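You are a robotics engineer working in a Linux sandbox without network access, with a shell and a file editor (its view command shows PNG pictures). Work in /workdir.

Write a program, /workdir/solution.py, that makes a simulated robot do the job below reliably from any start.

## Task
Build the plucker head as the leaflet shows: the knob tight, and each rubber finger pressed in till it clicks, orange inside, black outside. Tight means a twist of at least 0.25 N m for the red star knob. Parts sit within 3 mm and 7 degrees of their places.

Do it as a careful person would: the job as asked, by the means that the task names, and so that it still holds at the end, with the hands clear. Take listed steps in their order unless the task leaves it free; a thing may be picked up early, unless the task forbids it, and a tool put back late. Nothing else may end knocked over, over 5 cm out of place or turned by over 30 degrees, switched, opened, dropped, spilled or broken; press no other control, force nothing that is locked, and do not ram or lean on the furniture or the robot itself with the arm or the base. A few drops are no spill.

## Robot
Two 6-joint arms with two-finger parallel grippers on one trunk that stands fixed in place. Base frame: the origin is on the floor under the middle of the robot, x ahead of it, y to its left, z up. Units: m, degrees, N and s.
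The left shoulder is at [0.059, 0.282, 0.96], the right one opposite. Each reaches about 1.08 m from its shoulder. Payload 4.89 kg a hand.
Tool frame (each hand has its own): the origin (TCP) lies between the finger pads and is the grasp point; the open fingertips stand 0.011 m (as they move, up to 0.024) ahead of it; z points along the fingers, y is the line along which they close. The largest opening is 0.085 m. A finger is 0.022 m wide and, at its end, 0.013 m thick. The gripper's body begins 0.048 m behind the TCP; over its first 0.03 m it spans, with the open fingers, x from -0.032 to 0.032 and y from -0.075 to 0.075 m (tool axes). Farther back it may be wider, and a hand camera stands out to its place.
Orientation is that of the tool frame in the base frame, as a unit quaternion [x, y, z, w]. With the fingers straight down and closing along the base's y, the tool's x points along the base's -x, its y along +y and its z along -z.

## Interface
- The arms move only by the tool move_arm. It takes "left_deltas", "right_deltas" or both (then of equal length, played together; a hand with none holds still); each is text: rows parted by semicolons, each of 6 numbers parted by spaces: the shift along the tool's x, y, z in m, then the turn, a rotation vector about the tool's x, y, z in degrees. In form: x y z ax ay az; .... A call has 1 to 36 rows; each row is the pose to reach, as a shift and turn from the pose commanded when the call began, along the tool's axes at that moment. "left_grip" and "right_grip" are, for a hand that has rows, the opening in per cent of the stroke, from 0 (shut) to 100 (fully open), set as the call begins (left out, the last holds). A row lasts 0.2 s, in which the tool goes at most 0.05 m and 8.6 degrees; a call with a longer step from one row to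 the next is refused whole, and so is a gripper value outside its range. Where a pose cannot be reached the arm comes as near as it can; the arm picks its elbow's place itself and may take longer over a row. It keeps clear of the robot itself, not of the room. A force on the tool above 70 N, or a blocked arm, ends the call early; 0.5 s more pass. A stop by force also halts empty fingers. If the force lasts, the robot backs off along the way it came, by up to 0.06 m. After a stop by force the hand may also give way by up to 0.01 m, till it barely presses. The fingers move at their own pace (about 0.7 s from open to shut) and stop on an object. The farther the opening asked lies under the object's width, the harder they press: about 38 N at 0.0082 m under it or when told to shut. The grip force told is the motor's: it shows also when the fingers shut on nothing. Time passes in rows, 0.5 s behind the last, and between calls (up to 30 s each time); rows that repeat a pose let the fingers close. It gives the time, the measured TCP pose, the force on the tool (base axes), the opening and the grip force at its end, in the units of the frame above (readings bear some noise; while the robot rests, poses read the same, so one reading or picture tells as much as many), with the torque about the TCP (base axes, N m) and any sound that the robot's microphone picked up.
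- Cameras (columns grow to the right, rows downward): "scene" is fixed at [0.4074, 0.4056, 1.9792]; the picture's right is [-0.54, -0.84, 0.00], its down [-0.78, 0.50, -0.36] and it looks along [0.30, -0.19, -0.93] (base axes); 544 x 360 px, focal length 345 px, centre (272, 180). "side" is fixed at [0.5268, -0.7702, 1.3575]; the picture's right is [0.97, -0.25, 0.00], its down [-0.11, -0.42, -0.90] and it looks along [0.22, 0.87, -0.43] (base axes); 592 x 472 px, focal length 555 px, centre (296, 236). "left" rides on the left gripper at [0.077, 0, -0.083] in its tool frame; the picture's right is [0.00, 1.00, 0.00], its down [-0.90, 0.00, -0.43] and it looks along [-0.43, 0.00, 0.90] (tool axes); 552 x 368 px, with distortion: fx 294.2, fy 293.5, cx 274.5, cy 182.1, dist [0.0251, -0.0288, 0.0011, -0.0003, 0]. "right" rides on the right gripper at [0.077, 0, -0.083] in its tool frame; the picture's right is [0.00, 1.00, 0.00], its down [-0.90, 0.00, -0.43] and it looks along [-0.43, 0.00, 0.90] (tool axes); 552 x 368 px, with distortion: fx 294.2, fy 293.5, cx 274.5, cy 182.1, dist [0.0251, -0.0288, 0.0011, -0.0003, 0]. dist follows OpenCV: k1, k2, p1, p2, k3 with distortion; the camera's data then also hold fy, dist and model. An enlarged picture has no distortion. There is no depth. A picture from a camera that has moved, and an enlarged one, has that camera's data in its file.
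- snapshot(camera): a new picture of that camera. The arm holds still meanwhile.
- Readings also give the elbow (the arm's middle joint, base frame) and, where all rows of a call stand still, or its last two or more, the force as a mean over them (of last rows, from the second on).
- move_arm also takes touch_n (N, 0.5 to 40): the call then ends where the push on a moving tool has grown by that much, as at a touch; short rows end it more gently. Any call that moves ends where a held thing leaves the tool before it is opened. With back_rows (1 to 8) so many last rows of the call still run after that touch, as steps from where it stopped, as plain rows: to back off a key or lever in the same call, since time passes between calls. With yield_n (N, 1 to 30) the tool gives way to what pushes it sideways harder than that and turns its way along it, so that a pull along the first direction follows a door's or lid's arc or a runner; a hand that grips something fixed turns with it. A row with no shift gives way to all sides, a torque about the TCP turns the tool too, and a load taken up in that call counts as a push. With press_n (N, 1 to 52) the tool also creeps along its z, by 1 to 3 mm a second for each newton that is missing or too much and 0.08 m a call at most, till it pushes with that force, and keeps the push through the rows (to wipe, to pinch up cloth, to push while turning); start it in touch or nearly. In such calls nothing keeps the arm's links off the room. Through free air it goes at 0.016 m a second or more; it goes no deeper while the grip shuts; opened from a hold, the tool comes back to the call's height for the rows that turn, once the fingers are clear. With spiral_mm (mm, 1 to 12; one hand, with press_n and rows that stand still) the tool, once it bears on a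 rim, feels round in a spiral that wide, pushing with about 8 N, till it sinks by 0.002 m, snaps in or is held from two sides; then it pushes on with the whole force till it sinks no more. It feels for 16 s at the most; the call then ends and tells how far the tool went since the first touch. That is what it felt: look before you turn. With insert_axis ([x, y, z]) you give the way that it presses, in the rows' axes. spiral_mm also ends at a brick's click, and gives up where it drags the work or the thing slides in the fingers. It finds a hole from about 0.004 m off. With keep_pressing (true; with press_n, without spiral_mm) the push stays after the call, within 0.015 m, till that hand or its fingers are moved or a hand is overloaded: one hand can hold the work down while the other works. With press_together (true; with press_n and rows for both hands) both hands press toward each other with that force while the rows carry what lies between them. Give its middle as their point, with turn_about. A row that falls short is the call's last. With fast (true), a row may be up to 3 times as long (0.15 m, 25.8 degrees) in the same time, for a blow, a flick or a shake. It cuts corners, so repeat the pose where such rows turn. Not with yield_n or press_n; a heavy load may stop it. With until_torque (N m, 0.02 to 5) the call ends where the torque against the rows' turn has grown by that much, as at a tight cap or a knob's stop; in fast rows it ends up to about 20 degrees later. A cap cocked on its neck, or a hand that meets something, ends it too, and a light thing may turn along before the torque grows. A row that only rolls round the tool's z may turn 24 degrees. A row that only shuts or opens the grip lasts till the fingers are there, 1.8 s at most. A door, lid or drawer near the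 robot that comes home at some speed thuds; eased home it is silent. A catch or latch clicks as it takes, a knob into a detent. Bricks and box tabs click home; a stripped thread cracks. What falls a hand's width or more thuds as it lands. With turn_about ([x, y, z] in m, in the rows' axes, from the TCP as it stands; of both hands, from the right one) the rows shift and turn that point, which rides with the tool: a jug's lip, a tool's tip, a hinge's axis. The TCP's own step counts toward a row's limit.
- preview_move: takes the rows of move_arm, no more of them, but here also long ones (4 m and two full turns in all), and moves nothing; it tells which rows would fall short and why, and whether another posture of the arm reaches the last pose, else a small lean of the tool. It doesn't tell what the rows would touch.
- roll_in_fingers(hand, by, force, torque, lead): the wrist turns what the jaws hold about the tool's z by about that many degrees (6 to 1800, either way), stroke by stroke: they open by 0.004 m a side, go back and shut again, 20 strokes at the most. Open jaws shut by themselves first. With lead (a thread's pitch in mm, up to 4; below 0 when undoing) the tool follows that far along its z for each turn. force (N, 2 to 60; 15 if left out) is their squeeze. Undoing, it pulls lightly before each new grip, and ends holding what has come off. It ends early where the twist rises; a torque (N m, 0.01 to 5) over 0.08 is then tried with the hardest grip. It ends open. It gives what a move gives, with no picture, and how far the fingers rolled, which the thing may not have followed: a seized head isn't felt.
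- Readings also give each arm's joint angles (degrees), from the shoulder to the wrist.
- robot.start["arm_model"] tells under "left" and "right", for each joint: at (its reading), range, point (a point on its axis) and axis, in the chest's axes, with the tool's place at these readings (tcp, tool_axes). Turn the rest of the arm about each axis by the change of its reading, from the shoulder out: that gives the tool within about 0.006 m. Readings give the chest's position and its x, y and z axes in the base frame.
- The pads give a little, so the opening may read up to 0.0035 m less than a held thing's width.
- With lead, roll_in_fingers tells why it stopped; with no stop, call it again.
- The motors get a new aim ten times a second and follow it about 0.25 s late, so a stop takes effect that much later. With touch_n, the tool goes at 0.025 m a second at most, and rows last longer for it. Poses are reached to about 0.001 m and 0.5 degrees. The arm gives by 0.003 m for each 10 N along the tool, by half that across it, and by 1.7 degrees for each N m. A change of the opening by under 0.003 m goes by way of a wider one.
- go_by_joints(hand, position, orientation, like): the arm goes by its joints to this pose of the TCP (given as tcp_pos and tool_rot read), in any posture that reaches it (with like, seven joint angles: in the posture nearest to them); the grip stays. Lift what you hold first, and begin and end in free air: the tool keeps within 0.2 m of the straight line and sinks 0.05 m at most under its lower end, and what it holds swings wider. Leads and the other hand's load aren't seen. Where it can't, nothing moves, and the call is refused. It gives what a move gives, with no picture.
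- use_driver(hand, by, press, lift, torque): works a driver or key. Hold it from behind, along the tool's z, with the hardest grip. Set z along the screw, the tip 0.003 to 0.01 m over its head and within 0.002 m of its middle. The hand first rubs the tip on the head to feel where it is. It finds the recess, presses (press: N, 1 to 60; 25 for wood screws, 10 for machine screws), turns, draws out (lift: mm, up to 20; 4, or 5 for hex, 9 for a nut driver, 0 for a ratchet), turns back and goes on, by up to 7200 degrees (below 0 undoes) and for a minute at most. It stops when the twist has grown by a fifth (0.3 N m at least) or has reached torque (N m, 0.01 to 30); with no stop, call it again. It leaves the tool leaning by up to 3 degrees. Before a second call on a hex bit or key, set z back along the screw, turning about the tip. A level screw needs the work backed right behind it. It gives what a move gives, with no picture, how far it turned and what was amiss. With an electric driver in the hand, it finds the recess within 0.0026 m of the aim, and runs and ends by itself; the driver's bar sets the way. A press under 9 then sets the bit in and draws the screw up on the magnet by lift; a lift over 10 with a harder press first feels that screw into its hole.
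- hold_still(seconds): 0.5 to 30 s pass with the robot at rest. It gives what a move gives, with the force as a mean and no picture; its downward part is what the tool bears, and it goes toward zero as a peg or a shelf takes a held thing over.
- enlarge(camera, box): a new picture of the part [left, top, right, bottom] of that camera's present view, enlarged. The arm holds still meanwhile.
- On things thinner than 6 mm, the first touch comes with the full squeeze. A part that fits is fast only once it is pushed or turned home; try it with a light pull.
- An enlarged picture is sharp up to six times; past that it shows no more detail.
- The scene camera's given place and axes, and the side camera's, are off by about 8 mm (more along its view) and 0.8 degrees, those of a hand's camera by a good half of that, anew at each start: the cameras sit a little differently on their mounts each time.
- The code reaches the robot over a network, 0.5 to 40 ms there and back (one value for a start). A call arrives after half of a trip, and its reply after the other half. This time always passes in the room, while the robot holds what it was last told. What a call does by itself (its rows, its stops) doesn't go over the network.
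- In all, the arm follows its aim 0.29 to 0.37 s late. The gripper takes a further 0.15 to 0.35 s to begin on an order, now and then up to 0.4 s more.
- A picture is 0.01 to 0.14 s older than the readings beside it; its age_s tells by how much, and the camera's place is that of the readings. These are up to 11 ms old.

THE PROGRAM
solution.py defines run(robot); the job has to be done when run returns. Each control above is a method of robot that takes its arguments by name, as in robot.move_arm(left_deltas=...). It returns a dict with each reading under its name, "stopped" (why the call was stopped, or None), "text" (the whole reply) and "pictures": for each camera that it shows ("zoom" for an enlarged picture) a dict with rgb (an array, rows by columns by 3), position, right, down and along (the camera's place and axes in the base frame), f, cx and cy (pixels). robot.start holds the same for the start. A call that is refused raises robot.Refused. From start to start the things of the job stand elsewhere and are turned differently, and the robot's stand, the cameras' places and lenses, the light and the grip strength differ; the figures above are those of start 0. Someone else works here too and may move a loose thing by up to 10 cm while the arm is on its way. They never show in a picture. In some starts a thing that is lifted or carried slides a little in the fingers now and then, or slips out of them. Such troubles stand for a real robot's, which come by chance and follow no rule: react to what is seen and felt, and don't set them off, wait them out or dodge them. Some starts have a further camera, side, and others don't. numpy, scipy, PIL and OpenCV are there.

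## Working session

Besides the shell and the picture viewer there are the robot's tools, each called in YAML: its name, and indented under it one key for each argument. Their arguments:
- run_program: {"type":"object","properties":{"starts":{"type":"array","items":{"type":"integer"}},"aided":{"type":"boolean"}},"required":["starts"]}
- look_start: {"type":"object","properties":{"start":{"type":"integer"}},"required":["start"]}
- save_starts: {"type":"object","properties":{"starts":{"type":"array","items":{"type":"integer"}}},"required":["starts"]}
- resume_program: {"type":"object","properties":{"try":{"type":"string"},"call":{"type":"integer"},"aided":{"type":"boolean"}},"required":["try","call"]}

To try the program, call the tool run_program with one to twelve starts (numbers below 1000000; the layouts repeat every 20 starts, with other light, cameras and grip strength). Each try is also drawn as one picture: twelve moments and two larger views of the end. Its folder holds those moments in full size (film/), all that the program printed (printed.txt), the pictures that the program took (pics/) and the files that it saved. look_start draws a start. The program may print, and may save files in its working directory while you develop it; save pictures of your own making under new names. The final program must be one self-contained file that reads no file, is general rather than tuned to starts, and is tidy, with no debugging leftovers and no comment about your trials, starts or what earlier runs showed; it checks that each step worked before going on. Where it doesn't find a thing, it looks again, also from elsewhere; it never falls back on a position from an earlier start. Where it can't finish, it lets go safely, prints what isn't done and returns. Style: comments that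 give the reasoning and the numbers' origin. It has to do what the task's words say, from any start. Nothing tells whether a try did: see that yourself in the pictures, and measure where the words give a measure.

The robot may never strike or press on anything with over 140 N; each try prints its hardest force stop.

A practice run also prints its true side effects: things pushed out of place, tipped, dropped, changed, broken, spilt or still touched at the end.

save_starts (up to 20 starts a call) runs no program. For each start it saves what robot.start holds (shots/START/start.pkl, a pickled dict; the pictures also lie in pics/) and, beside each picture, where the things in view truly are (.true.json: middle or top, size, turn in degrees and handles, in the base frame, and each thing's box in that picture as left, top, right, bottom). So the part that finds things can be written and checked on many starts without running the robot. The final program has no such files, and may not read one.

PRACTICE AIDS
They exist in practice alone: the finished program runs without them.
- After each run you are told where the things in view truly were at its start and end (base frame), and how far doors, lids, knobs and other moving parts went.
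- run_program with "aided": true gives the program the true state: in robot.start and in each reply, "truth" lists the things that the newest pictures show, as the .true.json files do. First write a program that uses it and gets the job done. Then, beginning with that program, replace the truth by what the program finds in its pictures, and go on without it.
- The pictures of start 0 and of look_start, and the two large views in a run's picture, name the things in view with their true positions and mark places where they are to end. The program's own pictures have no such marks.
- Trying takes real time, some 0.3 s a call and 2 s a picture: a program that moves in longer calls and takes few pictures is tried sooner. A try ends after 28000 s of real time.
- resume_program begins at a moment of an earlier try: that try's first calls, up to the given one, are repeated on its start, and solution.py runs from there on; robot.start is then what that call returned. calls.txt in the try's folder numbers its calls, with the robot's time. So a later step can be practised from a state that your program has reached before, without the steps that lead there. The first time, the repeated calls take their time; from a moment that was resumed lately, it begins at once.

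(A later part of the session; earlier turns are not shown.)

```bash
cd /workdir && sed -n 1,400p src/d_job.py
```

```text
# ---------------------------------------------------------------------------------------------
# The job
# ---------------------------------------------------------------------------------------------
# Per part: its width in the jaws, the height on it where the pads bear, and how far their tips go
# beyond that. The tips stay 2.5 mm or more over whatever the part rests on.
GRIPS = dict(ring=(54, 6, 3), plate=(42, 22, 5), washer=(36, 4.5, 2), knob=(43, 14, 6.5),
             orange=(19, 82, 14), black=(19, 82, 14))
GRIPS = {kind: np.array(values) * MM for kind, values in GRIPS.items()}
SHANK_WIDTH = 22 * MM
SPARE = 15 * MM                   # the jaws come down this much wider than the part
# Per part, over the hub's underside: where its hole meets the first close fit, and its seat.
STACK = dict(ring=(47 * MM, 35.5 * MM), plate=(75 * MM, 48.5 * MM), washer=(101.5 * MM, 78.5 * MM),
             knob=(101.5 * MM, 95 * MM))
KNOB_HOME = 88 * MM               # the knob's underside when it is screwed down on the washer
KNOB_TORQUE = 0.4                 # N m: well over the 0.25 that counts as tight
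STUB = 12 * MM                    # how deep a finger goes into the plate
PITCHES = np.arange(0, 46, 7.5)   # leans of the hand on an upright finger: a leaning hand reaches farther
SPINS = np.array([about_z(yaw) for yaw in np.arange(0, 360, 7.5)])
UPRIGHT = 12                      # degrees; a finger that tilts more would have toppled
CONTACT = 30                      # the cost of a pose in which the hand may brush against something
RELAY = 25                        # the cost of standing a finger down for the other arm
PULL = 12                         # N; well within what the pads hold on a flat part
TRIES = 8                         # per step
NOTHING = np.zeros((0, 4))


def holds(part, pitches):
    """Tool poses that hold the part by its top, for every pitch and every spin about its axis."""
    width, height, beyond = GRIPS[part.kind]
    R = np.array([part.R @ SPINS @ leaning(pitch) for pitch in pitches]).reshape(-1, 3, 3)
    return part.at(height) - R[..., 2] * (fingertip(width) - beyond), R


def side_holds(finger):
    """Tool poses that hold a lying finger from above, with their costs. The cheap ones are on its
    shank, and leave its top free for the other hand."""
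    level, floor = unit(np.cross(UP, finger.axis)), max(lowest(finger), TABLE)
    jaws = hand_boxes(SHANK_WIDTH + SPARE)[:2]
    poses = []
    for closing, tip_over, lean in itertools.product((level, -level), range(-30, 31, 15), range(-60, 61, 10)):
        y = turn(finger.axis * np.radians(tip_over)) @ closing      # tipped about the finger's axis
        square = unit(np.cross(y, finger.axis))
        z = turn(y * np.radians(lean)) @ square * -np.sign(square[2])       # leaning along it
        R = np.array([np.cross(y, z), y, z]).T
        for height in (13, 34, 41, 55, 69, 83):
            p = finger.at(height * MM) - z * (fingertip(SHANK_WIDTH) - 8 * MM)
            # Backed off as far as the open jaws need to clear what the finger lies on.
            short = max(0, floor + 2 * MM + hang(R, jaws) - p[2]) / max(-z[2], 0.1)
            covers_top = height > 41 or z @ finger.axis < -0.55
            cost = (tip_over / 10) ** 2 + (lean / 20) ** 2 + abs(height - 34) / 7 + RELAY * covers_top
            poses.append((p - z * short, R, cost if short < (4 + abs(lean) / 10) * MM else np.inf))
    return tuple(np.array(column) for column in zip(*poses))


def overlap(part, middle):
    """Seen from above: how far the part reaches into the plate at that place, with 8 mm to spare."""
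    balls = balls_of(part)
    return np.max(RADIUS["plate"] + 8 * MM + balls[:, 3] - np.linalg.norm((balls[:, :3] - middle)[:, :2], axis=1))


class Job:
    """What is known of the bench, and the steps of the leaflet."""

    def __init__(self, robot):
        self.robot = robot
        self.left, self.right = self.arms = Arm(robot, "left"), Arm(robot, "right")
        self.views, self.surveys = [], 0      # pictures of the last survey; none once they are out of date
        self.parts = {}                       # all but the fingers, wherever they are
        self.mounted = []
        self.fingers, self.seated = [], []    # loose ones, and those in the plate
        self.tray_rim = NOTHING
        self.footprints = np.zeros((0, 2))    # where things were seen to stand: between them there is bench
        self.misses = []                      # tool poses at which a grasp has failed

    # ---- moving about ------------------------------------------------------------------------
    @property
    def ceiling(self):
        """A height 13 mm over everything on the job's part of the bench."""
        return max([TABLE + 0.11] + [finger.p[2] + HEIGHT[finger.kind] for finger in self.seated]) + 13 * MM

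    def headroom(self, part):
        """How far over that place the part is carried."""
        return self.ceiling + sag(part) - part.p[2]

    def park(self, arm):
        p = np.array([0.45, 0.55 * arm.sign, TABLE + 0.31])
        if np.linalg.norm(arm.p - p) > 0.03:
            arm.travel(p, leaning(0), self.ceiling)

    def other(self, arm):
        return self.right if arm is self.left else self.left

    def look_from(self, arm, target, radius, distance, *sides):
        """One picture from each side, given as (slant, bearing)."""
        self.park(self.other(arm))
        return [arm.look_from(target, radius, distance, *side, self.ceiling) for side in sides]

    def nearest_arm(self, p):
        return min((arm for arm in self.arms if arm.calibrated or arm is self.left),
                   key=lambda arm: np.linalg.norm(p - arm.base))

    # ---- finding things ----------------------------------------------------------------------
    def survey(self, arms):
        """Six wide pictures per arm, along its half of the bench; from other places each time."""
        self.views = []
        for arm in sorted(arms, key=lambda arm: abs(arm.p[1])):
            stations = np.linspace(0.62, -0.04, 6) if arm is self.left else np.linspace(-0.5, 0.08, 6)
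            if abs(arm.p[1] - stations[0]) > abs(arm.p[1] - stations[-1]):
                stations = stations[::-1]
            for k, y in enumerate(stations):
                x, slant = (0.86, 25) if (k + self.surveys) % 2 else (0.77, 38)
                target = np.array([x, y + 0.03 * (self.surveys % 3 - 1), TABLE])
                self.views += self.look_from(arm, target, None, 0.42, (slant, round(-0.5 * arm.heading(target))))
        self.surveys += 1

    def calibrate(self, arm, plate, known):
        """Fits the arm's camera mount, and the plate's pose unless it is known, to the plate's holes."""
        views = self.look_from(arm, plate.middle, 0.115, 0.26, (25, 55), (15, 0), (25, -55), (55, 0))
        before = arm.camera_error.copy()
        for seen in candidates("plate", views[1:2], plate.p[2], 2):
            if known:
                arm.camera_error[:3] += (plate.p - seen.p) @ views[1].tool
                seen = plate.copy()
            slack = (0.2, 0.2, 0.2, 0.05, 0.05, 0.1) if known else (8, 8, 8, 2, 2, 3)
            share = fit(seen, views, 8 * MM, slack, error=arm.camera_error)
            note("calibrate", arm.side, share, seen, arm.camera_error[:3] * 1e3, np.degrees(arm.camera_error[3:]))  #DEV
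            [show(view, [seen]) for view in views]  #DEV
            if share > 0.75:
                arm.calibrated = True
                return seen
            arm.camera_error[:] = before
        return None

    def make_ready(self, arm):
        """The right camera is calibrated on the plate as the left one has measured it."""
        if not arm.calibrated and not self.calibrate(arm, self.parts["plate"], known=True):
            raise Mishap(f"the {arm.side} camera could not be calibrated")

    def inspect(self, part, arm=None):
        """Refines the pose of the hub or a flat part from close by; returns the share of its outline seen."""
        arm = arm or self.nearest_arm(part.p)
        guesses = [part.copy()]
        if part.kind == "hub":
            views = self.look_from(arm, part.at(0.025), 0.11, 0.28, (45, -45), (15, 0), (45, 35))
            slack = 6, 6, 4, 0.05, 0.05, 3
        else:
            views = self.look_from(arm, part.middle, RADIUS[part.kind] + 0.02, 0.24, (45, 25), (20, -15))
            if part.kind == "knob":     # its lobes may have turned
                guesses += [Part("knob", part.p, part.R @ about_z(yaw)) for yaw in (15, 30, 45)]
            slack = 6, 6, 6, 8, 8, 15
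        shares = [fit(guess, views, 6 * MM, slack) for guess in guesses]
        best = guesses[np.argmax(shares)]
        part.share = fit(best, views, 2 * MM, slack)
        part.p, part.R = best.p, best.R
        note(np.round(shares, 2))  #DEV
        note("inspect", part, round(part.share, 2))  #DEV
        [show(view, [part]) for view in views]  #DEV
        return part.share

    def find(self, kind):
        """Finds the hub or a flat part, on the bench or fallen on the hub; surveys again if need be."""
        floors = [TABLE + height * MM for height in ((2,) if kind == "hub" else (2, 16, 36, 62, 80))]
        for attempt in range(3):
            if attempt:
                self.survey(self.arms if self.left.calibrated else [self.left])
            for floor in floors:
                for part in candidates(kind, self.views, floor, 3):
                    if not self.left.calibrated:        # the plate is sought first, for this purpose
                        part = self.calibrate(self.left, part, known=False)
                        found = part is not None
                    else:
                        slack = (6, 6, 6, 0.05, 0.05, 3) if kind == "hub" else (6, 6, 8, 6, 6, 15)
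                        rough = fit(part, self.views, 6 * MM, slack)
                        note("rough", part, round(rough, 2))  #DEV
                        found = rough > 0.5 - 0.1 * attempt and self.inspect(part) > (0.55 if kind == "hub" else 0.65)
                    if found:
                        return part
        raise Mishap(f"the {kind} is nowhere to be seen")

    def find_tray_rim(self):
        """The green tray's rim stands 9 mm over the bench, in the way of jaws that take a flat part."""
        sums = sum(view.flatten(np.dstack([view.clear * view.likeness("tray"), view.clear]), GRID, TABLE + 7 * MM)
                   for view in self.views)
        green = cv2.morphologyEx(np.uint8(sums[..., 0] > 0.5 * sums[..., 1] + 0.2), cv2.MORPH_OPEN, np.ones((3, 3)))
        outlines = cv2.findContours(green, cv2.RETR_EXTERNAL, cv2.CHAIN_APPROX_NONE)[0]
        if outlines:
            middle, size, angle = cv2.minAreaRect(max(outlines, key=cv2.contourArea))
            rim = rectangle(0.0, np.array(size) * GRID.cell / 2 - 3 * MM, 0)[:, :3] @ about_z(90 - angle).T
            self.tray_rim = np.c_[GRID.point(*middle[::-1], TABLE + 4.5 * MM) + rim, np.full(len(rim), 4.5 * MM)]
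            note("tray", GRID.point(*middle[::-1], 0) * 1e3, np.array(size) * 2.5, angle)  #DEV

    def find_rack(self):
        """The fingers' rack matters only as a thing to keep clear of."""
        for rack in candidates("rack", self.views, TABLE, 2):
            share = fit(rack, self.views, 6 * MM, (6, 6, 2, 0.05, 0.05, 3))
            note("rack", rack, round(share, 2))  #DEV
            if share > 0.6:
                self.parts["rack"] = rack
                return

    def find_loose_fingers(self):
        """Lists the fingers of the last survey. Shadows and the leaflet's drawings pass for one now
        and then, but with less of their outline; so those, and any that lie, get a closer look."""
        known = [self.parts["hub"]] + self.seated
        found = find_fingers(self.views, known)
        note("fingers", *["\n      %s %.2f" % (f, f.share) for f in found])  #DEV
        if "knob" not in self.mounted:          # so far they are only things to keep clear of
            self.fingers = [finger for finger in found if finger.share > 0.6]
            return
        self.fingers = [finger for finger in found if finger.share > 0.7 and finger.tilt < UPRIGHT]
        for guess in [finger for finger in found if finger not in self.fingers]:
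            listed = [finger for finger in self.fingers + self.seated if finger.kind == guess.kind]
            if len(listed) < len(HOLES[guess.kind][1]) \
                    and all(np.linalg.norm(finger.middle - guess.middle) > 0.015 for finger in listed):
                views = self.look_from(self.nearest_arm(guess.p), guess.middle, 0.11, 0.32,
                                       (35, -45), (15, 0), (50, 0), (35, 45))
                more = find_fingers(views, known + self.fingers)
                note("closer", guess, *["\n      %s %.2f" % (f, f.share) for f in more])  #DEV
                [show(view, more) for view in views]  #DEV
                self.fingers += [finger for finger in more if finger.share > 0.6]
        [show(view, self.fingers) for view in self.views]  #DEV

    def take_stock(self):
        """Finds whatever is still loose, unless the last survey still holds."""
        if self.views:
            return
        self.survey([arm for arm in self.arms if arm.calibrated or arm is self.left])
        for kind in ("plate", "hub", "ring", "washer", "knob"):
            if kind not in self.mounted:
                self.parts[kind] = self.find(kind)
        self.mounted = self.mounted or ["hub"]          # the leaflet's step 1: it is bolted down already
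        self.find_tray_rim()
        self.find_rack()
        self.find_loose_fingers()
        things = [self.parts[kind] for kind in ("hub", "rack") if kind in self.parts]
        feet = [finger.p[None] for finger in self.fingers if finger.share > 0.75 and finger.tilt < UPRIGHT]
        self.footprints = np.vstack([self.footprints] + [
            points[:, :2] for points in [self.tray_rim, *map(balls_of, things), *feet]])

    # ---- choosing how to hold ----------------------------------------------------------------
    def obstacles(self, without=(), more=()):
        things = list(self.parts.values()) + self.fingers + self.seated + list(more)
        if "plate" in self.mounted:     # the hand comes from above, so it cannot get under the plate
            things += [Part("plate", self.parts["plate"].p - depth * UP) for depth in (15 * MM, 30 * MM)]
        return np.vstack([self.tray_rim] + [balls_of(thing) for thing in things if thing not in without])

    def costs(self, arm, p, R, width, balls, rise):
        """For tool poses: a cost for reach, there and that much higher, and for nearness to things."""
        cost = np.maximum(arm.strain(p, R), arm.strain(p + rise * UP, R))
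        boxes = hand_boxes(width + SPARE)
        cost[p[:, 2] - hang(R, boxes[6:]) < TABLE + 0.028] = np.inf                 # the rack is 18 mm high
        cost += (np.maximum(TABLE + 2 * MM - p[:, 2] + hang(R, boxes[:2]), 0) / MM) ** 2
        for missed_p, missed_R in self.misses:
            cost += 8 * (np.linalg.norm(p - missed_p, axis=1) < 0.02) * (np.abs(R[..., 1] @ missed_R[:, 1]) > 0.94)
        good = np.isfinite(cost)
        if good.any():
            gap = np.minimum(clearance(p[good], R[good], width + SPARE, balls),
                             gaps(arm.links(p[good], R[good]), balls).min(1) - LINK)
            cost[good] += (np.maximum(10 * MM - gap, 0) / (3 * MM)) ** 2 + CONTACT * (gap < 1.5 * MM)
        return cost

    def top_costs(self, arm, part, balls):
        """The poses that hold the part by its top, and their costs, by pitch and spin."""
        pitches = PITCHES if part.kind in FINGERS else PITCHES[:2]
        p, R = holds(part, pitches)
        cost = self.costs(arm, p, R, GRIPS[part.kind][0], balls, self.headroom(part))
        cost = cost.reshape(len(pitches), -1) + (pitches[:, None] / (20 if part.kind in FINGERS else 3)) ** 2 / 2
        return p.reshape(*cost.shape, 3), R.reshape(*cost.shape, 3, 3), cost

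    def top_grasp(self, arm, part, pitch):
        p, R, cost = self.top_costs(arm, part, self.obstacles([part]))
        best = pitch, cost[pitch].argmin()
        return cost[best], p[best], R[best]

    def side_grasp(self, arm, finger, balls):
        p, R, cost = side_holds(finger)
        cost = cost + self.costs(arm, p, R, SHANK_WIDTH, balls, self.headroom(finger))
        return cost.min(), p[cost.argmin()], R[cost.argmin()]

    def deliveries(self, arm, goal):
        """The tool poses that put the held part at the goal, one for each spin that the goal allows."""
        if goal.kind == "plate":        # the square drive leaves four ways
            R = goal.R @ SPINS[::len(SPINS) // 4] @ arm.held.R.T
        else:
            x = unit(np.cross([0, 1, 0], arm.held.axis))
            R = SPINS @ np.array([-x, np.cross(arm.held.axis, -x), arm.held.axis])
        return goal.p - R @ arm.held.p, R

    def delivery_costs(self, arm, goal):
        # The stack lies under the jaws' tips by the way that its parts are held.
        balls = np.vstack([NOTHING, *map(balls_of, self.fingers)]) if goal.kind in STACK else self.obstacles()
        return self.costs(arm, *self.deliveries(arm, goal), GRIPS[goal.kind][0], balls, self.headroom(goal))

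    # ---- picking up and setting down ---------------------------------------------------------
    def pick(self, arm, part, grasp):
        """Takes the part with the grasp (cost, position, axes), after a last look from just over it."""
        cost, p, R = grasp
        if not np.isfinite(cost):
            raise Mishap(f"the {part.kind} part is out of reach")
        self.park(self.other(arm))
        standing = part.kind in FINGERS and part.tilt < UPRIGHT
        lying = part.kind in FINGERS and not standing
        width = SHANK_WIDTH if lying else GRIPS[part.kind][0]
        above = max(part.at(HEIGHT[part.kind])[2], part.middle[2] + 0.03) + 12 * MM
        arm.travel(np.r_[p[:2], above + hang(R, hand_boxes(width + SPARE)[:2])], R, self.ceiling, width + SPARE)
        view, before = arm.look(part.middle, RADIUS.get(part.kind, 45 * MM) + 15 * MM), part.copy()
        share = fit(part, [view], 5 * MM, (4, 4, 1, 0.5, 0.5, 0.5) if standing else (3, 3, 1, 2, 2, 3))
        note("last look", arm.side, part, round(share, 2), (part.middle - before.middle) * 1e3, "cost", round(cost, 1))  #DEV
        show(view, [part])  #DEV
        if share < 0.5:
            raise Mishap(f"the {part.kind} part is not where it was seen")
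        spin = part.R @ before.R.T
        p, R = part.p + spin @ (p - before.p), spin @ R
        self.misses.append((p, R))      # till the grasp has proved itself
        arm.settle(np.r_[p[:2], arm.p[2]], R)
        if arm.move((p, R), step=8 * MM, touch=6) and arm.p[2] > p[2] + 3.5 * MM:
            raise Mishap(f"the jaws met something beside the {part.kind} part")
        arm.set_jaws(0)
        # The pads give by up to 3.5 mm. A lying finger is 16 to 26.5 mm wide, as the place may be.
        if not (-9 if lying else -4) * MM < arm.opening - width < (5.5 if lying else 1.5) * MM:
            raise Mishap(f"the jaws did not close on the {part.kind} part alone")
        arm.take(part)
        arm.held.p[1] -= arm.held.at(-arm.held.p @ arm.held.axis)[1]        # the jaws have centred it
        arm.taken_at = arm.p, arm.R
        self.parts.pop(part.kind, None)
        self.fingers = [finger for finger in self.fingers if finger is not part]
        self.lift(arm, part)
        self.misses.pop()

    def lift(self, arm, part):
        """Lifts the part that the jaws have just closed on, and it alone, to the ceiling."""
        (p, R), width = arm.taken_at, arm.opening
        # 18 mm up frees a finger from the rack. Half a tray weighs over 3 N, and shows at once.
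        lifted = p + (18 if part.kind in FINGERS else 6) * MM * UP
        arm.move((lifted, R), (lifted, R), step=10 * MM)
        note("lifted", arm.force)  #DEV
        if part.kind in FINGERS and arm.opening < width - 1 * MM:       # it tapers by that much in 9 mm
            arm.move((p, R), step=4 * MM, touch=3)
            arm.held = None
            raise Mishap(f"the {part.kind} finger slides in the jaws")
        if arm.bears_more():
            arm.move((p, R), step=10 * MM)
            if part.kind in FINGERS or not self.pull_off_tray(arm):
                arm.held = None
                raise Mishap(f"something came up with the {part.kind} part")
        if "plate" in self.mounted and part.p[2] < self.parts["plate"].p[2] - 0.02:
            middle = self.parts["plate"].p
            under = overlap(part, middle)
            if under > 0:               # out from under the plate's rim first
                arm.move((lifted + unit((part.middle - middle) * [1, 1, 0]) * under, R), step=10 * MM)
        arm.rise(self.ceiling)
        arm.measure_load(self.fingers + self.seated)

    def tray_hold(self, arm):
        """A tool pose for the other hand, with its shut jaws on the tray as near to the arm's hand as
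        there is room; None if there is none."""
        helper, middle = self.other(arm), self.tray_rim[:, :3].mean(0)
        spots = [middle + (arm.p - middle) * [share, share, 0] + [0, aside * helper.sign, 0]
                 for share in (0, 0.25, 0.5, 0.75) for aside in (0, 0.03, 0.06, 0.09)]
        axes = [about_z(helper.heading(middle) + bearing) @ leaning(pitch) @ about_z(roll)
                for bearing in (0, 15, 30, 60) for pitch in (20, 30) for roll in range(0, 360, 30)]
        spots, R = (np.array(column) for column in zip(*itertools.product(spots, axes)))
        p = spots + (hang(R, hand_boxes(0)[:2]) + 3 * MM)[:, None] * UP
        hand = np.vstack([hand_balls(arm.p, arm.R, arm.opening), np.c_[arm.links(arm.p, arm.R), np.full(5, LINK)]])
        # It sinks as it presses, so things count as higher; it comes down past the other hand, so that counts as lower.
        balls = np.vstack([self.obstacles() + [0, 0, 8 * MM, 0]]
                          + [hand + [0, 0, -lower, 8 * MM] for lower in (0, 0.04, 0.08, 0.12)])
        cost = self.costs(helper, p, R, -SPARE, balls, self.ceiling - TABLE)
        best = (cost + 100 * np.linalg.norm(spots - arm.p, axis=1)).argmin()
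        note("hold tray", cost[best], spots[best] * 1e3, R[best][:, 2], R[best][:, 0])  #DEV
        return (p[best], R[best]) if cost[best] < CONTACT else None

    def pull_off_tray(self, arm):
        """Pulls up a part that is jammed on the tray's rim, while the other hand holds the tray down.
        Returns whether it came free."""
        helper, part, (grasp_p, grasp_R) = self.other(arm), arm.load(), arm.taken_at
        hold = gaps(part.p, self.tray_rim) < 0.04 and self.tray_hold(arm)
        if not hold:
            return False
        p, R = hold
        # It comes in level along its own heading, which keeps it off the other hand's wrist.
        above = np.r_[p[:2], self.ceiling + helper.hang(p, R)]
        aside = above + 0.12 * unit((helper.base - p) * [1, 1, 0])
        helper.travel(aside, R, self.ceiling, 0)
        helper.move((above, R), (p + 0.02 * UP, R))
        helper.move((p - 6 * MM * UP, R), step=4 * MM, touch=4)
        helper.press(35)
        try:
            # It creeps out under a steady pull; a hard one strips the pads off. They creep too, so
            # they take it anew now and then, by its whole height.
            for count in range(60):
                if count % 8 == 0 and arm.bears_more():
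                    arm.set_jaws(arm.opening + 8 * MM)
                    arm.settle(grasp_p - 3 * MM * UP, grasp_R)
                    arm.set_jaws(0)
                    arm.take(part)
                    arm.pull(PULL, 1)
                arm.pull(PULL, 15 if arm.bears_more() else 1)
                if arm.p[2] > grasp_p[2] + 12 * MM:
                    break
```

```bash
cd /workdir && sed -n 401,780p src/d_job.py; cat src/z_dev.py; cat lg.sh lf.sh dev/ed.py
```

```text
            if not arm.bears_more():
                return True
            arm.settle(grasp_p, grasp_R)
            return False
        finally:
            helper.settle(above, R)
            helper.move((aside, R))
            self.park(helper)

    def hover(self, arm, goal, height, spin):
        """Brings the held part to that height over its goal, allowing for how it now sits in the jaws."""
        p, R = self.deliveries(arm, goal)
        arm.settle(p[spin] + height * UP, R[spin])

    def carry(self, arm, goal):
        """Carries the held part to the ceiling over its goal and measures it there; returns the spin."""
        cost = self.delivery_costs(arm, goal)
        spin = cost.argmin()
        note("delivery", arm.side, goal, "cost", round(cost[spin], 1), "spin", spin)  #DEV
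        if not np.isfinite(cost[spin]):
            raise Mishap(f"the {arm.side} arm cannot reach the place of the {goal.kind} part")
        p, R = self.deliveries(arm, goal)
        arm.travel(p[spin] + self.headroom(goal) * UP, R[spin], self.ceiling)
        arm.measure_load(self.fingers + self.seated)
        self.hover(arm, goal, self.ceiling - goal.p[2] - 5 * MM, spin)
        return spin

    def lower(self, arm, goal):
        """Lowers the held part till it touches; returns how far over the goal it then is."""
        arm.move((arm.p + (goal.p[2] - 2 * MM - arm.load().p[2]) * UP, arm.R), step=4 * MM, touch=3)
        return arm.load().p[2] - goal.p[2]

    def release(self, arm):
        arm.set_jaws(arm.opening + 12 * MM)
        arm.rise(self.ceiling)

    def free_places(self, half=np.zeros(3)):
        """Points with room for a finger, which stands there or else lies from -half to half, and their
        costs; best first, which is near the hub and far from the bench's edge."""
        hub, balls = self.parts["hub"].p, self.obstacles()
        # The leaflet stands behind the hub.
        steps = itertools.product(np.arange(-0.3, 0.07 - abs(half[0]), 0.02), np.arange(-0.7, 0.45, 0.02), [0])
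        places = np.r_[hub[:2], TABLE] + list(steps)
        if half.any() and "rack" in self.parts:         # it may lie on the rack, whose holes keep it from standing
            rack, steps = self.parts["rack"], itertools.product((-0.03, 0, 0.03), (-0.06, -0.03, 0, 0.03, 0.06), [0])
            places = np.vstack([places, rack.at(HEIGHT["rack"]) + list(steps) @ rack.R.T])
        borders = spatial.ConvexHull(self.footprints).equations
        cost = np.zeros(len(places))
        for points in places - half, places, places + half:
            inside = -(points[:, :2] @ borders[:, :2].T + borders[:, 2]).max(1)
            gap = gaps(points + 27 * MM * UP, balls)
            away = np.linalg.norm((points - hub)[:, :2], axis=1)
            free = (inside > 0) & (gap > 25 * MM) & (away > RADIUS["plate"] + 0.04)
            cost = np.maximum(cost, np.where(free, 10 * away + 60 * np.maximum(0.1 - inside, 0), np.inf))
        best = np.argsort(cost)[:np.isfinite(cost).sum()]
        return places[best], cost[best]

    def stand(self, arm, next_arm):
        """Stands the held finger on a free place, where next_arm can take it."""
        balls, options = self.obstacles(), []
        for place, cost in zip(*self.free_places()):
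            if len(options) > 3 and cost > options[3][0]:       # no later place can be among the best four
                break
            spot = Part(arm.held.kind, place)
            cost += self.delivery_costs(arm, spot).min()
            if np.isfinite(cost):
                options.append((cost + min(self.top_costs(next_arm, spot, balls)[2].min(), 500), spot))
                options.sort(key=lambda option: option[0])
        for _, spot in options[:4]:
            self.hover(arm, spot, 25 * MM, self.carry(arm, spot))
            if self.lower(arm, spot) < 8 * MM:          # the tray's floor is 4 mm thick
                finger = Part(arm.held.kind, arm.load().p)
                self.release(arm)
                self.fingers.append(finger)
                return finger
        raise Mishap("there is no free place for the finger")

    def open_place(self, arm):
        """A tool pose that lays the held finger in the open, or else back where it was."""
        p, R = arm.taken_at
        finger = Part(arm.held.kind, p + R @ arm.held.p, R @ arm.held.R)
        offset = p - np.r_[finger.middle[:2], lowest(finger) + 3 * MM]
        options, balls = [(500, p, R)], self.obstacles()
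        for spin in SPINS[::4]:
            places, cost = self.free_places(spin @ finger.axis * [0.04, 0.04, 0])
            goals = places + spin @ offset
            cost += self.costs(arm, goals, np.tile(spin @ R, (len(goals), 1, 1)), SHANK_WIDTH, balls,
                               self.headroom(finger))
            for k in np.argsort(cost)[:min(2, np.isfinite(cost).sum())]:
                laid = Part(finger.kind, goals[k] + spin @ (finger.p - p) + 3 * MM * UP, spin @ finger.R)
                options.append((cost[k] + self.fetch_costs(laid, balls).min(), goals[k], spin @ R))
        return min(options, key=lambda option: option[0])[1:]

    def let_go(self, arm):
        """Frees the hand: a finger that is held by its top is stood up, anything else is put back."""
        if arm.held is not None and arm.taken_at is None:
            self.stand(arm, arm)
            return
        if arm.held is not None:
            p, R = arm.taken_at
            arm.travel(p + 0.03 * UP, R, self.ceiling)
            arm.move((p, R), step=8 * MM, touch=4)
        self.release(arm)

    # ---- steps 2 to 5: the stack on the hub --------------------------------------------------
    def seat_of(self, kind):
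        hub = self.parts["hub"]
        return Part(kind, hub.at(STACK[kind][1]), hub.R)

    def is_seated(self, part):
        off = part.p - self.seat_of(part.kind).p
        low = KNOB_HOME - STACK["knob"][1] if part.kind == "knob" else 0
        return np.hypot(*off[:2]) < 3 * MM and low - 2.5 * MM < off[2] < 2.5 * MM and part.tilt < 6

    def clear_way(self):
        """Sets aside the fingers that the plate would come down on or cover."""
        for finger in list(self.fingers):
            if overlap(finger, self.parts["hub"].p) > 2 * MM:
                self.set_aside(finger)

    def mount(self, kind):
        self.take_stock()
        part, goal = self.parts[kind], self.seat_of(kind)
        if not self.is_seated(part):
            if kind == "plate":
                self.clear_way()
            self.make_room(part, lambda balls: self.top_costs(self.nearest_arm(part.p), part, balls)[2].min())
            options = [(self.top_grasp(arm, part, pitch)[0] + self.top_costs(arm, goal, NOTHING)[2][pitch].min()
                        + 10 * (not arm.calibrated), arm, pitch) for arm in self.arms for pitch in (0, 1)]
            _, arm, pitch = min(options, key=lambda option: option[0])
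            self.make_ready(arm)
            self.pick(arm, part, self.top_grasp(arm, part, pitch))
            spin = self.carry(arm, goal)
            for radius in (3, 5):
                self.hover(arm, goal, STACK[kind][0] - STACK[kind][1] + 4 * MM, spin)
                if self.lower(arm, goal) > 1.5 * MM:
                    arm.feel_in(10, radius)
                note("fed", arm.load(), (arm.load().p - goal.p) * 1e3)  #DEV
                # If it sits deep in the jaws, their tips land first, and it slides down the last bit.
                if min(arm.load().p[2], arm.p[2] - hang(arm.R, hand_boxes(arm.opening)[:2])) < goal.p[2] + 3.5 * MM:
                    break
                arm.move((arm.p + 4 * MM * UP, arm.R))
                arm.measure_load()
            else:
                raise Mishap(f"the {kind} does not go onto the hub")
            part = Part(kind, goal.p, arm.load().R)
            self.release(arm)
            if self.inspect(part, arm) < 0.6 or not self.is_seated(part):
                raise Mishap(f"the {kind} is not on its seat")
        self.parts[kind] = part
        if kind == "knob":
            self.tighten(part)
            self.inspect(self.parts["plate"], self.left)        # its holes' final places
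            self.views = []             # the fingers have yet to be surveyed with both cameras
        self.mounted.append(kind)

    def tighten(self, knob):
        """Screws the knob down till the wrist feels the torque, and sees that it has come home."""
        p, R = holds(Part("knob", knob.p), [0])
        arm = min(self.arms, key=lambda arm: arm.strain(p, R).min() + 10 * (not arm.calibrated))
        best = arm.strain(p, R).argmin()
        self.park(self.other(arm))
        arm.travel(p[best] + 0.02 * UP, R[best], self.ceiling, GRIPS["knob"][0] + SPARE)
        arm.settle(p[best], R[best])
        # Six turns bring it down; one call makes about three.
        tight = any("torque asked for" in arm.roll(1800, KNOB_TORQUE) for _ in range(6))
        self.release(arm)
        knob.p[2] = self.parts["hub"].p[2] + KNOB_HOME
        if not tight or self.inspect(knob, arm) < 0.6 or knob.p[2] > self.parts["hub"].p[2] + KNOB_HOME + 2.5 * MM:
            raise Mishap("the knob is not down and tight")

    # ---- steps 6 and 7: the fingers ----------------------------------------------------------
    def free_holes(self, colour):
        plate = self.parts["plate"]
        holes = [Part(colour, plate.at(HEIGHT["plate"] - STUB) + plate.R @ middle) for middle in hole_middles(colour)]
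        return [hole for hole in holes if all(np.linalg.norm(hole.p - finger.p) > 0.01 for finger in self.seated)]

    def hand_over(self, giver, taker, pitch):
        """Passes a finger that is held by its shank to the other hand, which takes it by its top."""
        hub, width = self.parts["hub"].p, GRIPS[giver.held.kind][0]
        options = []
        for x, y in ((hub[0] - 0.08, -0.05), (0.66, 0.0)):      # over the bench if both arms reach there
            for rise, height in itertools.product((35, 50, 65, 80), (0.09, 0.16)):
                for bearing in (60, 90, 120):
                    axis = np.cos(np.radians(rise)) * bearings(bearing * taker.sign) + np.sin(np.radians(rise)) * UP
                    middle = np.array([x, y, self.ceiling + height])
                    finger = Part(giver.held.kind, middle - axis * 0.045, swing(UP, axis))
                    R = finger.R @ SPINS @ giver.held.R.T
                    p = finger.p - R @ giver.held.p
                    giving = giver.strain(p, R) + 99 * (p[:, 2] - giver.hang(p, R) < self.ceiling)
                    q, Q = holds(finger, [pitch])
                    taking = np.maximum(taker.strain(q, Q), taker.strain(q + axis * 0.06, Q))
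                    # Each hand is to come from its own side, which keeps the wrists apart.
                    giving += 20 * np.maximum(0.3 + R[:, 1, 2] * giver.sign, 0)
                    k = giving.argmin()
                    balls = hand_balls(p[k], R[k], SHANK_WIDTH)
                    taking += (np.maximum(25 * MM - clearance(q, Q, width + SPARE, balls), 0) / (5 * MM)) ** 2
                    j = taking.argmin()
                    options.append((giving[k] + taking[j] + 3 * (y == 0) + 20 * (height - 0.09), p[k], R[k], (q[j] - p[k]) @ R[k], R[k].T @ Q[j]))
        cost, p, R, grip_p, grip_R = min(options, key=lambda option: option[0])
        note("handover cost", round(cost, 1), p, R[:, 2], R @ giver.held.axis)  #DEV
        if cost > CONTACT:
            giver.taken_at = self.open_place(giver)
            raise Mishap("the second hand has no room at the finger, which is laid down for a better hold")
        giver.travel(p, R, self.ceiling)
        before = giver.held
        giver.measure_load(self.fingers + self.seated)
        spin = giver.held.R @ before.R.T            # the planned hold follows any slide of the finger
        q, Q = giver.p + giver.R @ (giver.held.p + spin @ (grip_p - before.p)), giver.R @ spin @ grip_R
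        finger = giver.load()
        taker.travel(q + finger.axis * 0.06, Q, self.ceiling, width + SPARE)
        taker.settle(q + finger.axis * 0.04, Q)
        show(taker.look(finger.middle, 0.07), [finger])  #DEV
        if not taker.move((q, Q), step=8 * MM, touch=6):
            taker.set_jaws(0)
        if abs(taker.opening - width) > 4 * MM:
            taker.set_jaws(width + SPARE)
            taker.move((q + finger.axis * 0.06, Q))
            self.park(taker)
            raise Mishap("the second hand missed the finger")
        taker.take(finger)
        giver.set_jaws(SHANK_WIDTH + 20 * MM)
        giver.move((giver.p - giver.R[:, 2] * 0.08, giver.R))
        self.park(giver)
        taker.measure_load(self.fingers + self.seated)

    def fetch(self, arm, finger, pitch):
        """Gets the finger into the arm's hand, held by its top with the pitch of that number."""
        if finger.tilt < UPRIGHT:
            self.pick(arm, finger, self.top_grasp(arm, finger, pitch))
        else:
            giver = self.other(arm)
            self.pick(giver, finger, self.side_grasp(giver, finger, self.obstacles([finger])))
            self.hand_over(giver, arm, PITCHES[pitch])
        arm.taken_at = None

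    def fetch_costs(self, finger, balls):
        """By arm and pitch: the cost of fetching the finger from among the balls."""
        if finger.tilt < UPRIGHT:
            return np.array([self.top_costs(arm, finger, balls)[2].min(1) for arm in self.arms])
        return np.array([self.side_grasp(self.other(arm), finger, balls)[0] + (PITCHES / 20) ** 2
                         for arm in self.arms])

    def set_aside(self, finger):
        """Stands the finger on a free place."""
        cost = self.fetch_costs(finger, self.obstacles([finger])) + [[0], [10 * (not self.right.calibrated)]]
        side, pitch = np.unravel_index(cost.argmin(), cost.shape)
        arm = self.arms[side]
        self.make_ready(arm if finger.tilt < UPRIGHT else self.right)
        note("ASIDE", finger, arm.side, PITCHES[pitch], cost.min())  #DEV
        self.fetch(arm, finger, pitch)
        self.stand(arm, arm)

    def make_room(self, part, cost_among):
        """Sets aside a finger that leaves the hand no room at the part; returns whether there was one."""
        def cost_without(*fingers):
            return cost_among(self.obstacles([part, *fingers]))

        away = {finger: np.linalg.norm(finger.middle - part.middle) for finger in self.fingers if finger is not part}
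        near = [finger for finger in away if away[finger] < 0.15]
        if not near or not cost_without() > cost_without(*near) + CONTACT / 2:
            return False
        self.set_aside(min(near, key=lambda finger: cost_without(finger) + 20 * away[finger]))
        return True

    def choose(self, colour):
        """The next finger of that colour, its hole, the arm that inserts it, that hand's pitch, and the
        other hand's pitch if that has to bring the finger within reach first.

        Fingers are shared out over the holes at the least total cost, rated as if all other holes
        were full. The pair that would then be hardest goes first, while there is still room; a
        finger that is hemmed in by loose ones waits till they are gone."""
        holes = self.free_holes(colour)
        fingers = [finger for finger in self.fingers if finger.kind == colour]
        placing = np.array([[self.top_costs(arm, hole, self.obstacles([hole], holes))[2].min(1) for arm in self.arms]
                            for hole in holes])

        def totals(direct):             # by finger, hole, arm and pitch
            relayed = direct[:, ::-1].min(2, keepdims=True) + RELAY
            return np.minimum(np.minimum(direct, relayed)[:, None] + placing, 500)

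        alone = totals(np.array([self.fetch_costs(finger, self.obstacles(self.fingers, holes)) for finger in fingers]))
        direct = np.array([self.fetch_costs(finger, self.obstacles([finger], holes)) for finger in fingers])
        now = totals(direct)
        urgency = np.where(now.min((2, 3)) < 500, 3 * alone.min((2, 3)) - 2 * now.min((2, 3)), -np.inf)
        pairs = list(zip(*optimize.linear_sum_assignment(alone.min((2, 3)))))
        note("pairs", [(int(f), int(h), round(float(alone[f, h].min()), 1), round(float(now[f, h].min()), 1)) for f, h in pairs])  #DEV
        f, h = max(pairs, key=urgency.__getitem__)
        arm, pitch = np.unravel_index(now[f, h].argmin(), now[f, h].shape)
        first_pitch = direct[f, 1 - arm].argmin() if direct[f, 1 - arm].min() + RELAY < direct[f, arm, pitch] else None
        return fingers[f], holes[h], self.arms[arm], pitch, first_pitch

    def insert(self, arm, hole):
        """Presses the held finger in till it clicks; each new try feels wider and presses harder."""
        for newtons, radius in ((20, 3), (26, 5), (32, 7)):
            self.hover(arm, hole, STUB + 6 * MM, self.carry(arm, hole))
            arm.feel_in(newtons, radius)
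            note("fed", arm.load(), (arm.load().p - hole.p) * 1e3, arm.heard("snap", "click"))  #DEV
            if arm.heard("snap", "click") or arm.resists_pull():
                self.seated.append(hole)
                self.release(arm)
                return
        raise Mishap(f"the {hole.kind} finger does not click in")

    def fit_finger(self, colour):
        self.make_ready(self.right)
        for _ in range(4):
            self.take_stock()
            if not any(finger.kind == colour for finger in self.fingers):
                raise Mishap(f"no {colour} finger is to be seen")
            finger, hole, arm, pitch, first_pitch = self.choose(colour)
            if not self.make_room(finger, lambda balls: self.fetch_costs(finger, balls).min()):
                break
        else:
            raise Mishap(f"there is no room at the {colour} finger")
        note("CHOICE", finger, "->", hole, arm.side, PITCHES[pitch], first_pitch)  #DEV
        if first_pitch is not None:
            self.fetch(self.other(arm), finger, first_pitch)
            finger = self.stand(self.other(arm), arm)
        self.fetch(arm, finger, pitch)
        self.insert(arm, hole)

    # ---- the whole ---------------------------------------------------------------------------
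    def retry(self, step, *arguments):
        """Does the step. After a mishap the hands are freed, and it begins anew with a fresh survey."""
        for attempt in range(TRIES):
            try:
                if attempt:
                    self.views = []
                    for arm in self.arms:
                        self.let_go(arm)
                return step(*arguments)
            except Mishap as mishap:
                print(mishap)
                note("MISHAP", mishap)  #DEV
        raise Mishap(f"Giving up after {TRIES} tries")

    def build(self):
        for kind in STACK:
            self.retry(self.mount, kind)
        for colour in FINGERS:
            while self.free_holes(colour):
                self.retry(self.fit_finger, colour)

    def left_to_do(self):
        steps = [kind for kind in STACK if kind not in self.mounted]
        for colour in FINGERS:
            count = len(HOLES[colour][1]) - sum(finger.kind == colour for finger in self.seated)
            steps += [f"{count} {colour} finger(s)"] * (count > 0)
        return steps

    def withdraw(self):
        """Ends with both hands empty and away from the bench."""
        for arm in sorted(self.arms, key=lambda arm: arm.held is None):
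            for step in (self.let_go, self.park):
                try:
                    step(arm)
                except Mishap as mishap:
                    print(mishap)


def run(robot):
    job = Job(robot)
    DEV["job"] = job  #DEV
    try:
        job.build()
        print("The plucker head is built.")
    except Mishap as mishap:
        print(f"{mishap}. Not done: {', '.join(job.left_to_do())}")
    finally:  #DEV
        finish()  #DEV
    job.withdraw()
#DEVBEGIN
import pickle as _pickle, time as _time
from PIL import Image as _Image
DEV = dict(n=0, t=0.0, pics=[])
np.set_printoptions(precision=2, suppress=True, linewidth=200)
Part.__repr__ = lambda s: "%s %s tilt %.1f yaw %.1f" % (s.kind, np.round(s.p * 1e3, 1), s.tilt, np.degrees(np.arctan2(s.R[1, 0], s.R[0, 0]) if s.tilt < 20 else np.arctan2(s.axis[1], s.axis[0])))
def note(*a):
    open("log.txt", "a").write("%6.1f " % DEV["t"] + " ".join(("%.2f" % x) if isinstance(x, float) else str(x) for x in a) + "\n")
def trace(arm, n, options):
    r = arm.reply; DEV["t"] = r["time_s"]; DEV["n"] += 1
    extra = [l for l in r["text"].split("\n") if l and not l.startswith(("left_", "right_", "time_s", "chest ")) and "joints allow" not in l]
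    open("log.txt", "a").write("%6.1f    . %s n=%d %s p=%s F=%s T=%s o=%.1f %s %s\n" % (r["time_s"], arm.side[0], n, options or "", np.round(arm.p * 1e3, 1), np.round(arm.force, 1), r[arm.side + "_torque"], arm.opening * 1e3, r["stopped"] or "", extra or ""))
def keep(view, arm, picture):
    view.index = len(DEV["pics"])
    DEV["pics"].append((arm.side, {k: v for k, v in picture.items() if k != "rgb"}, arm.p, arm.R, arm.opening, arm.camera_error.copy(), arm.held and (arm.held.kind, arm.held.p.copy(), arm.held.R.copy()), DEV["t"]))
def show(v, parts):
    im = (255 * (v.rgb / 255) ** 0.75 * (0.7 + 0.3 * v.clear[..., None])).astype(np.uint8).copy()
    for p in parts:
        P, N, d = v.edges(p, 0.0016)
        for u, x in zip(v.project(P), d):
            cv2.circle(im, tuple(np.rint(u * 16).astype(int)), 16, (0, 255, 0) if abs(x) < 0.0008 else (255, 0, 255), -1, cv2.LINE_AA, 4)
    _Image.fromarray(im).save("v%03d_%04d.jpg" % (v.index, DEV["t"]), quality=85)
def finish():
    _pickle.dump(DEV["pics"], open("views.pkl", "wb"))
#DEVEND
#!/bin/bash
# lg.sh run [from to] : notes only
grep -v "   \. \|guess\|rough" runs/$1/log.txt | awk -v a=${2:-0} -v b=${3:-99999} '{if ($1+0>0) t=$1+0; if (t>=a && t<=b) print}' | cut -c1-170
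#!/bin/bash
# lf.sh run from to : everything
grep -v "guess" runs/$1/log.txt | awk -v a=${2:-0} -v b=${3:-99999} '{if ($1+0>0) t=$1+0; if (t>=a && t<=b) print}' | sed "s/'insert_axis[^]]*\]//; s/'left_grip'/g/; s/'right_grip'/g/; s/\(\.[0-9][0-9]\)[0-9]\{5,\}/\1/g" | cut -c1-${4:-200}
def edit(path,pairs):
    s=open(path).read()
    for a,b in pairs:
        if isinstance(a,tuple):
            i=s.index(a[0]);j=s.index(a[1],i);s=s[:i]+b+s[j:]
        else:
            assert s.count(a)==1,(s.count(a),a);s=s.replace(a,b)
    open(path,'w').write(s)
```

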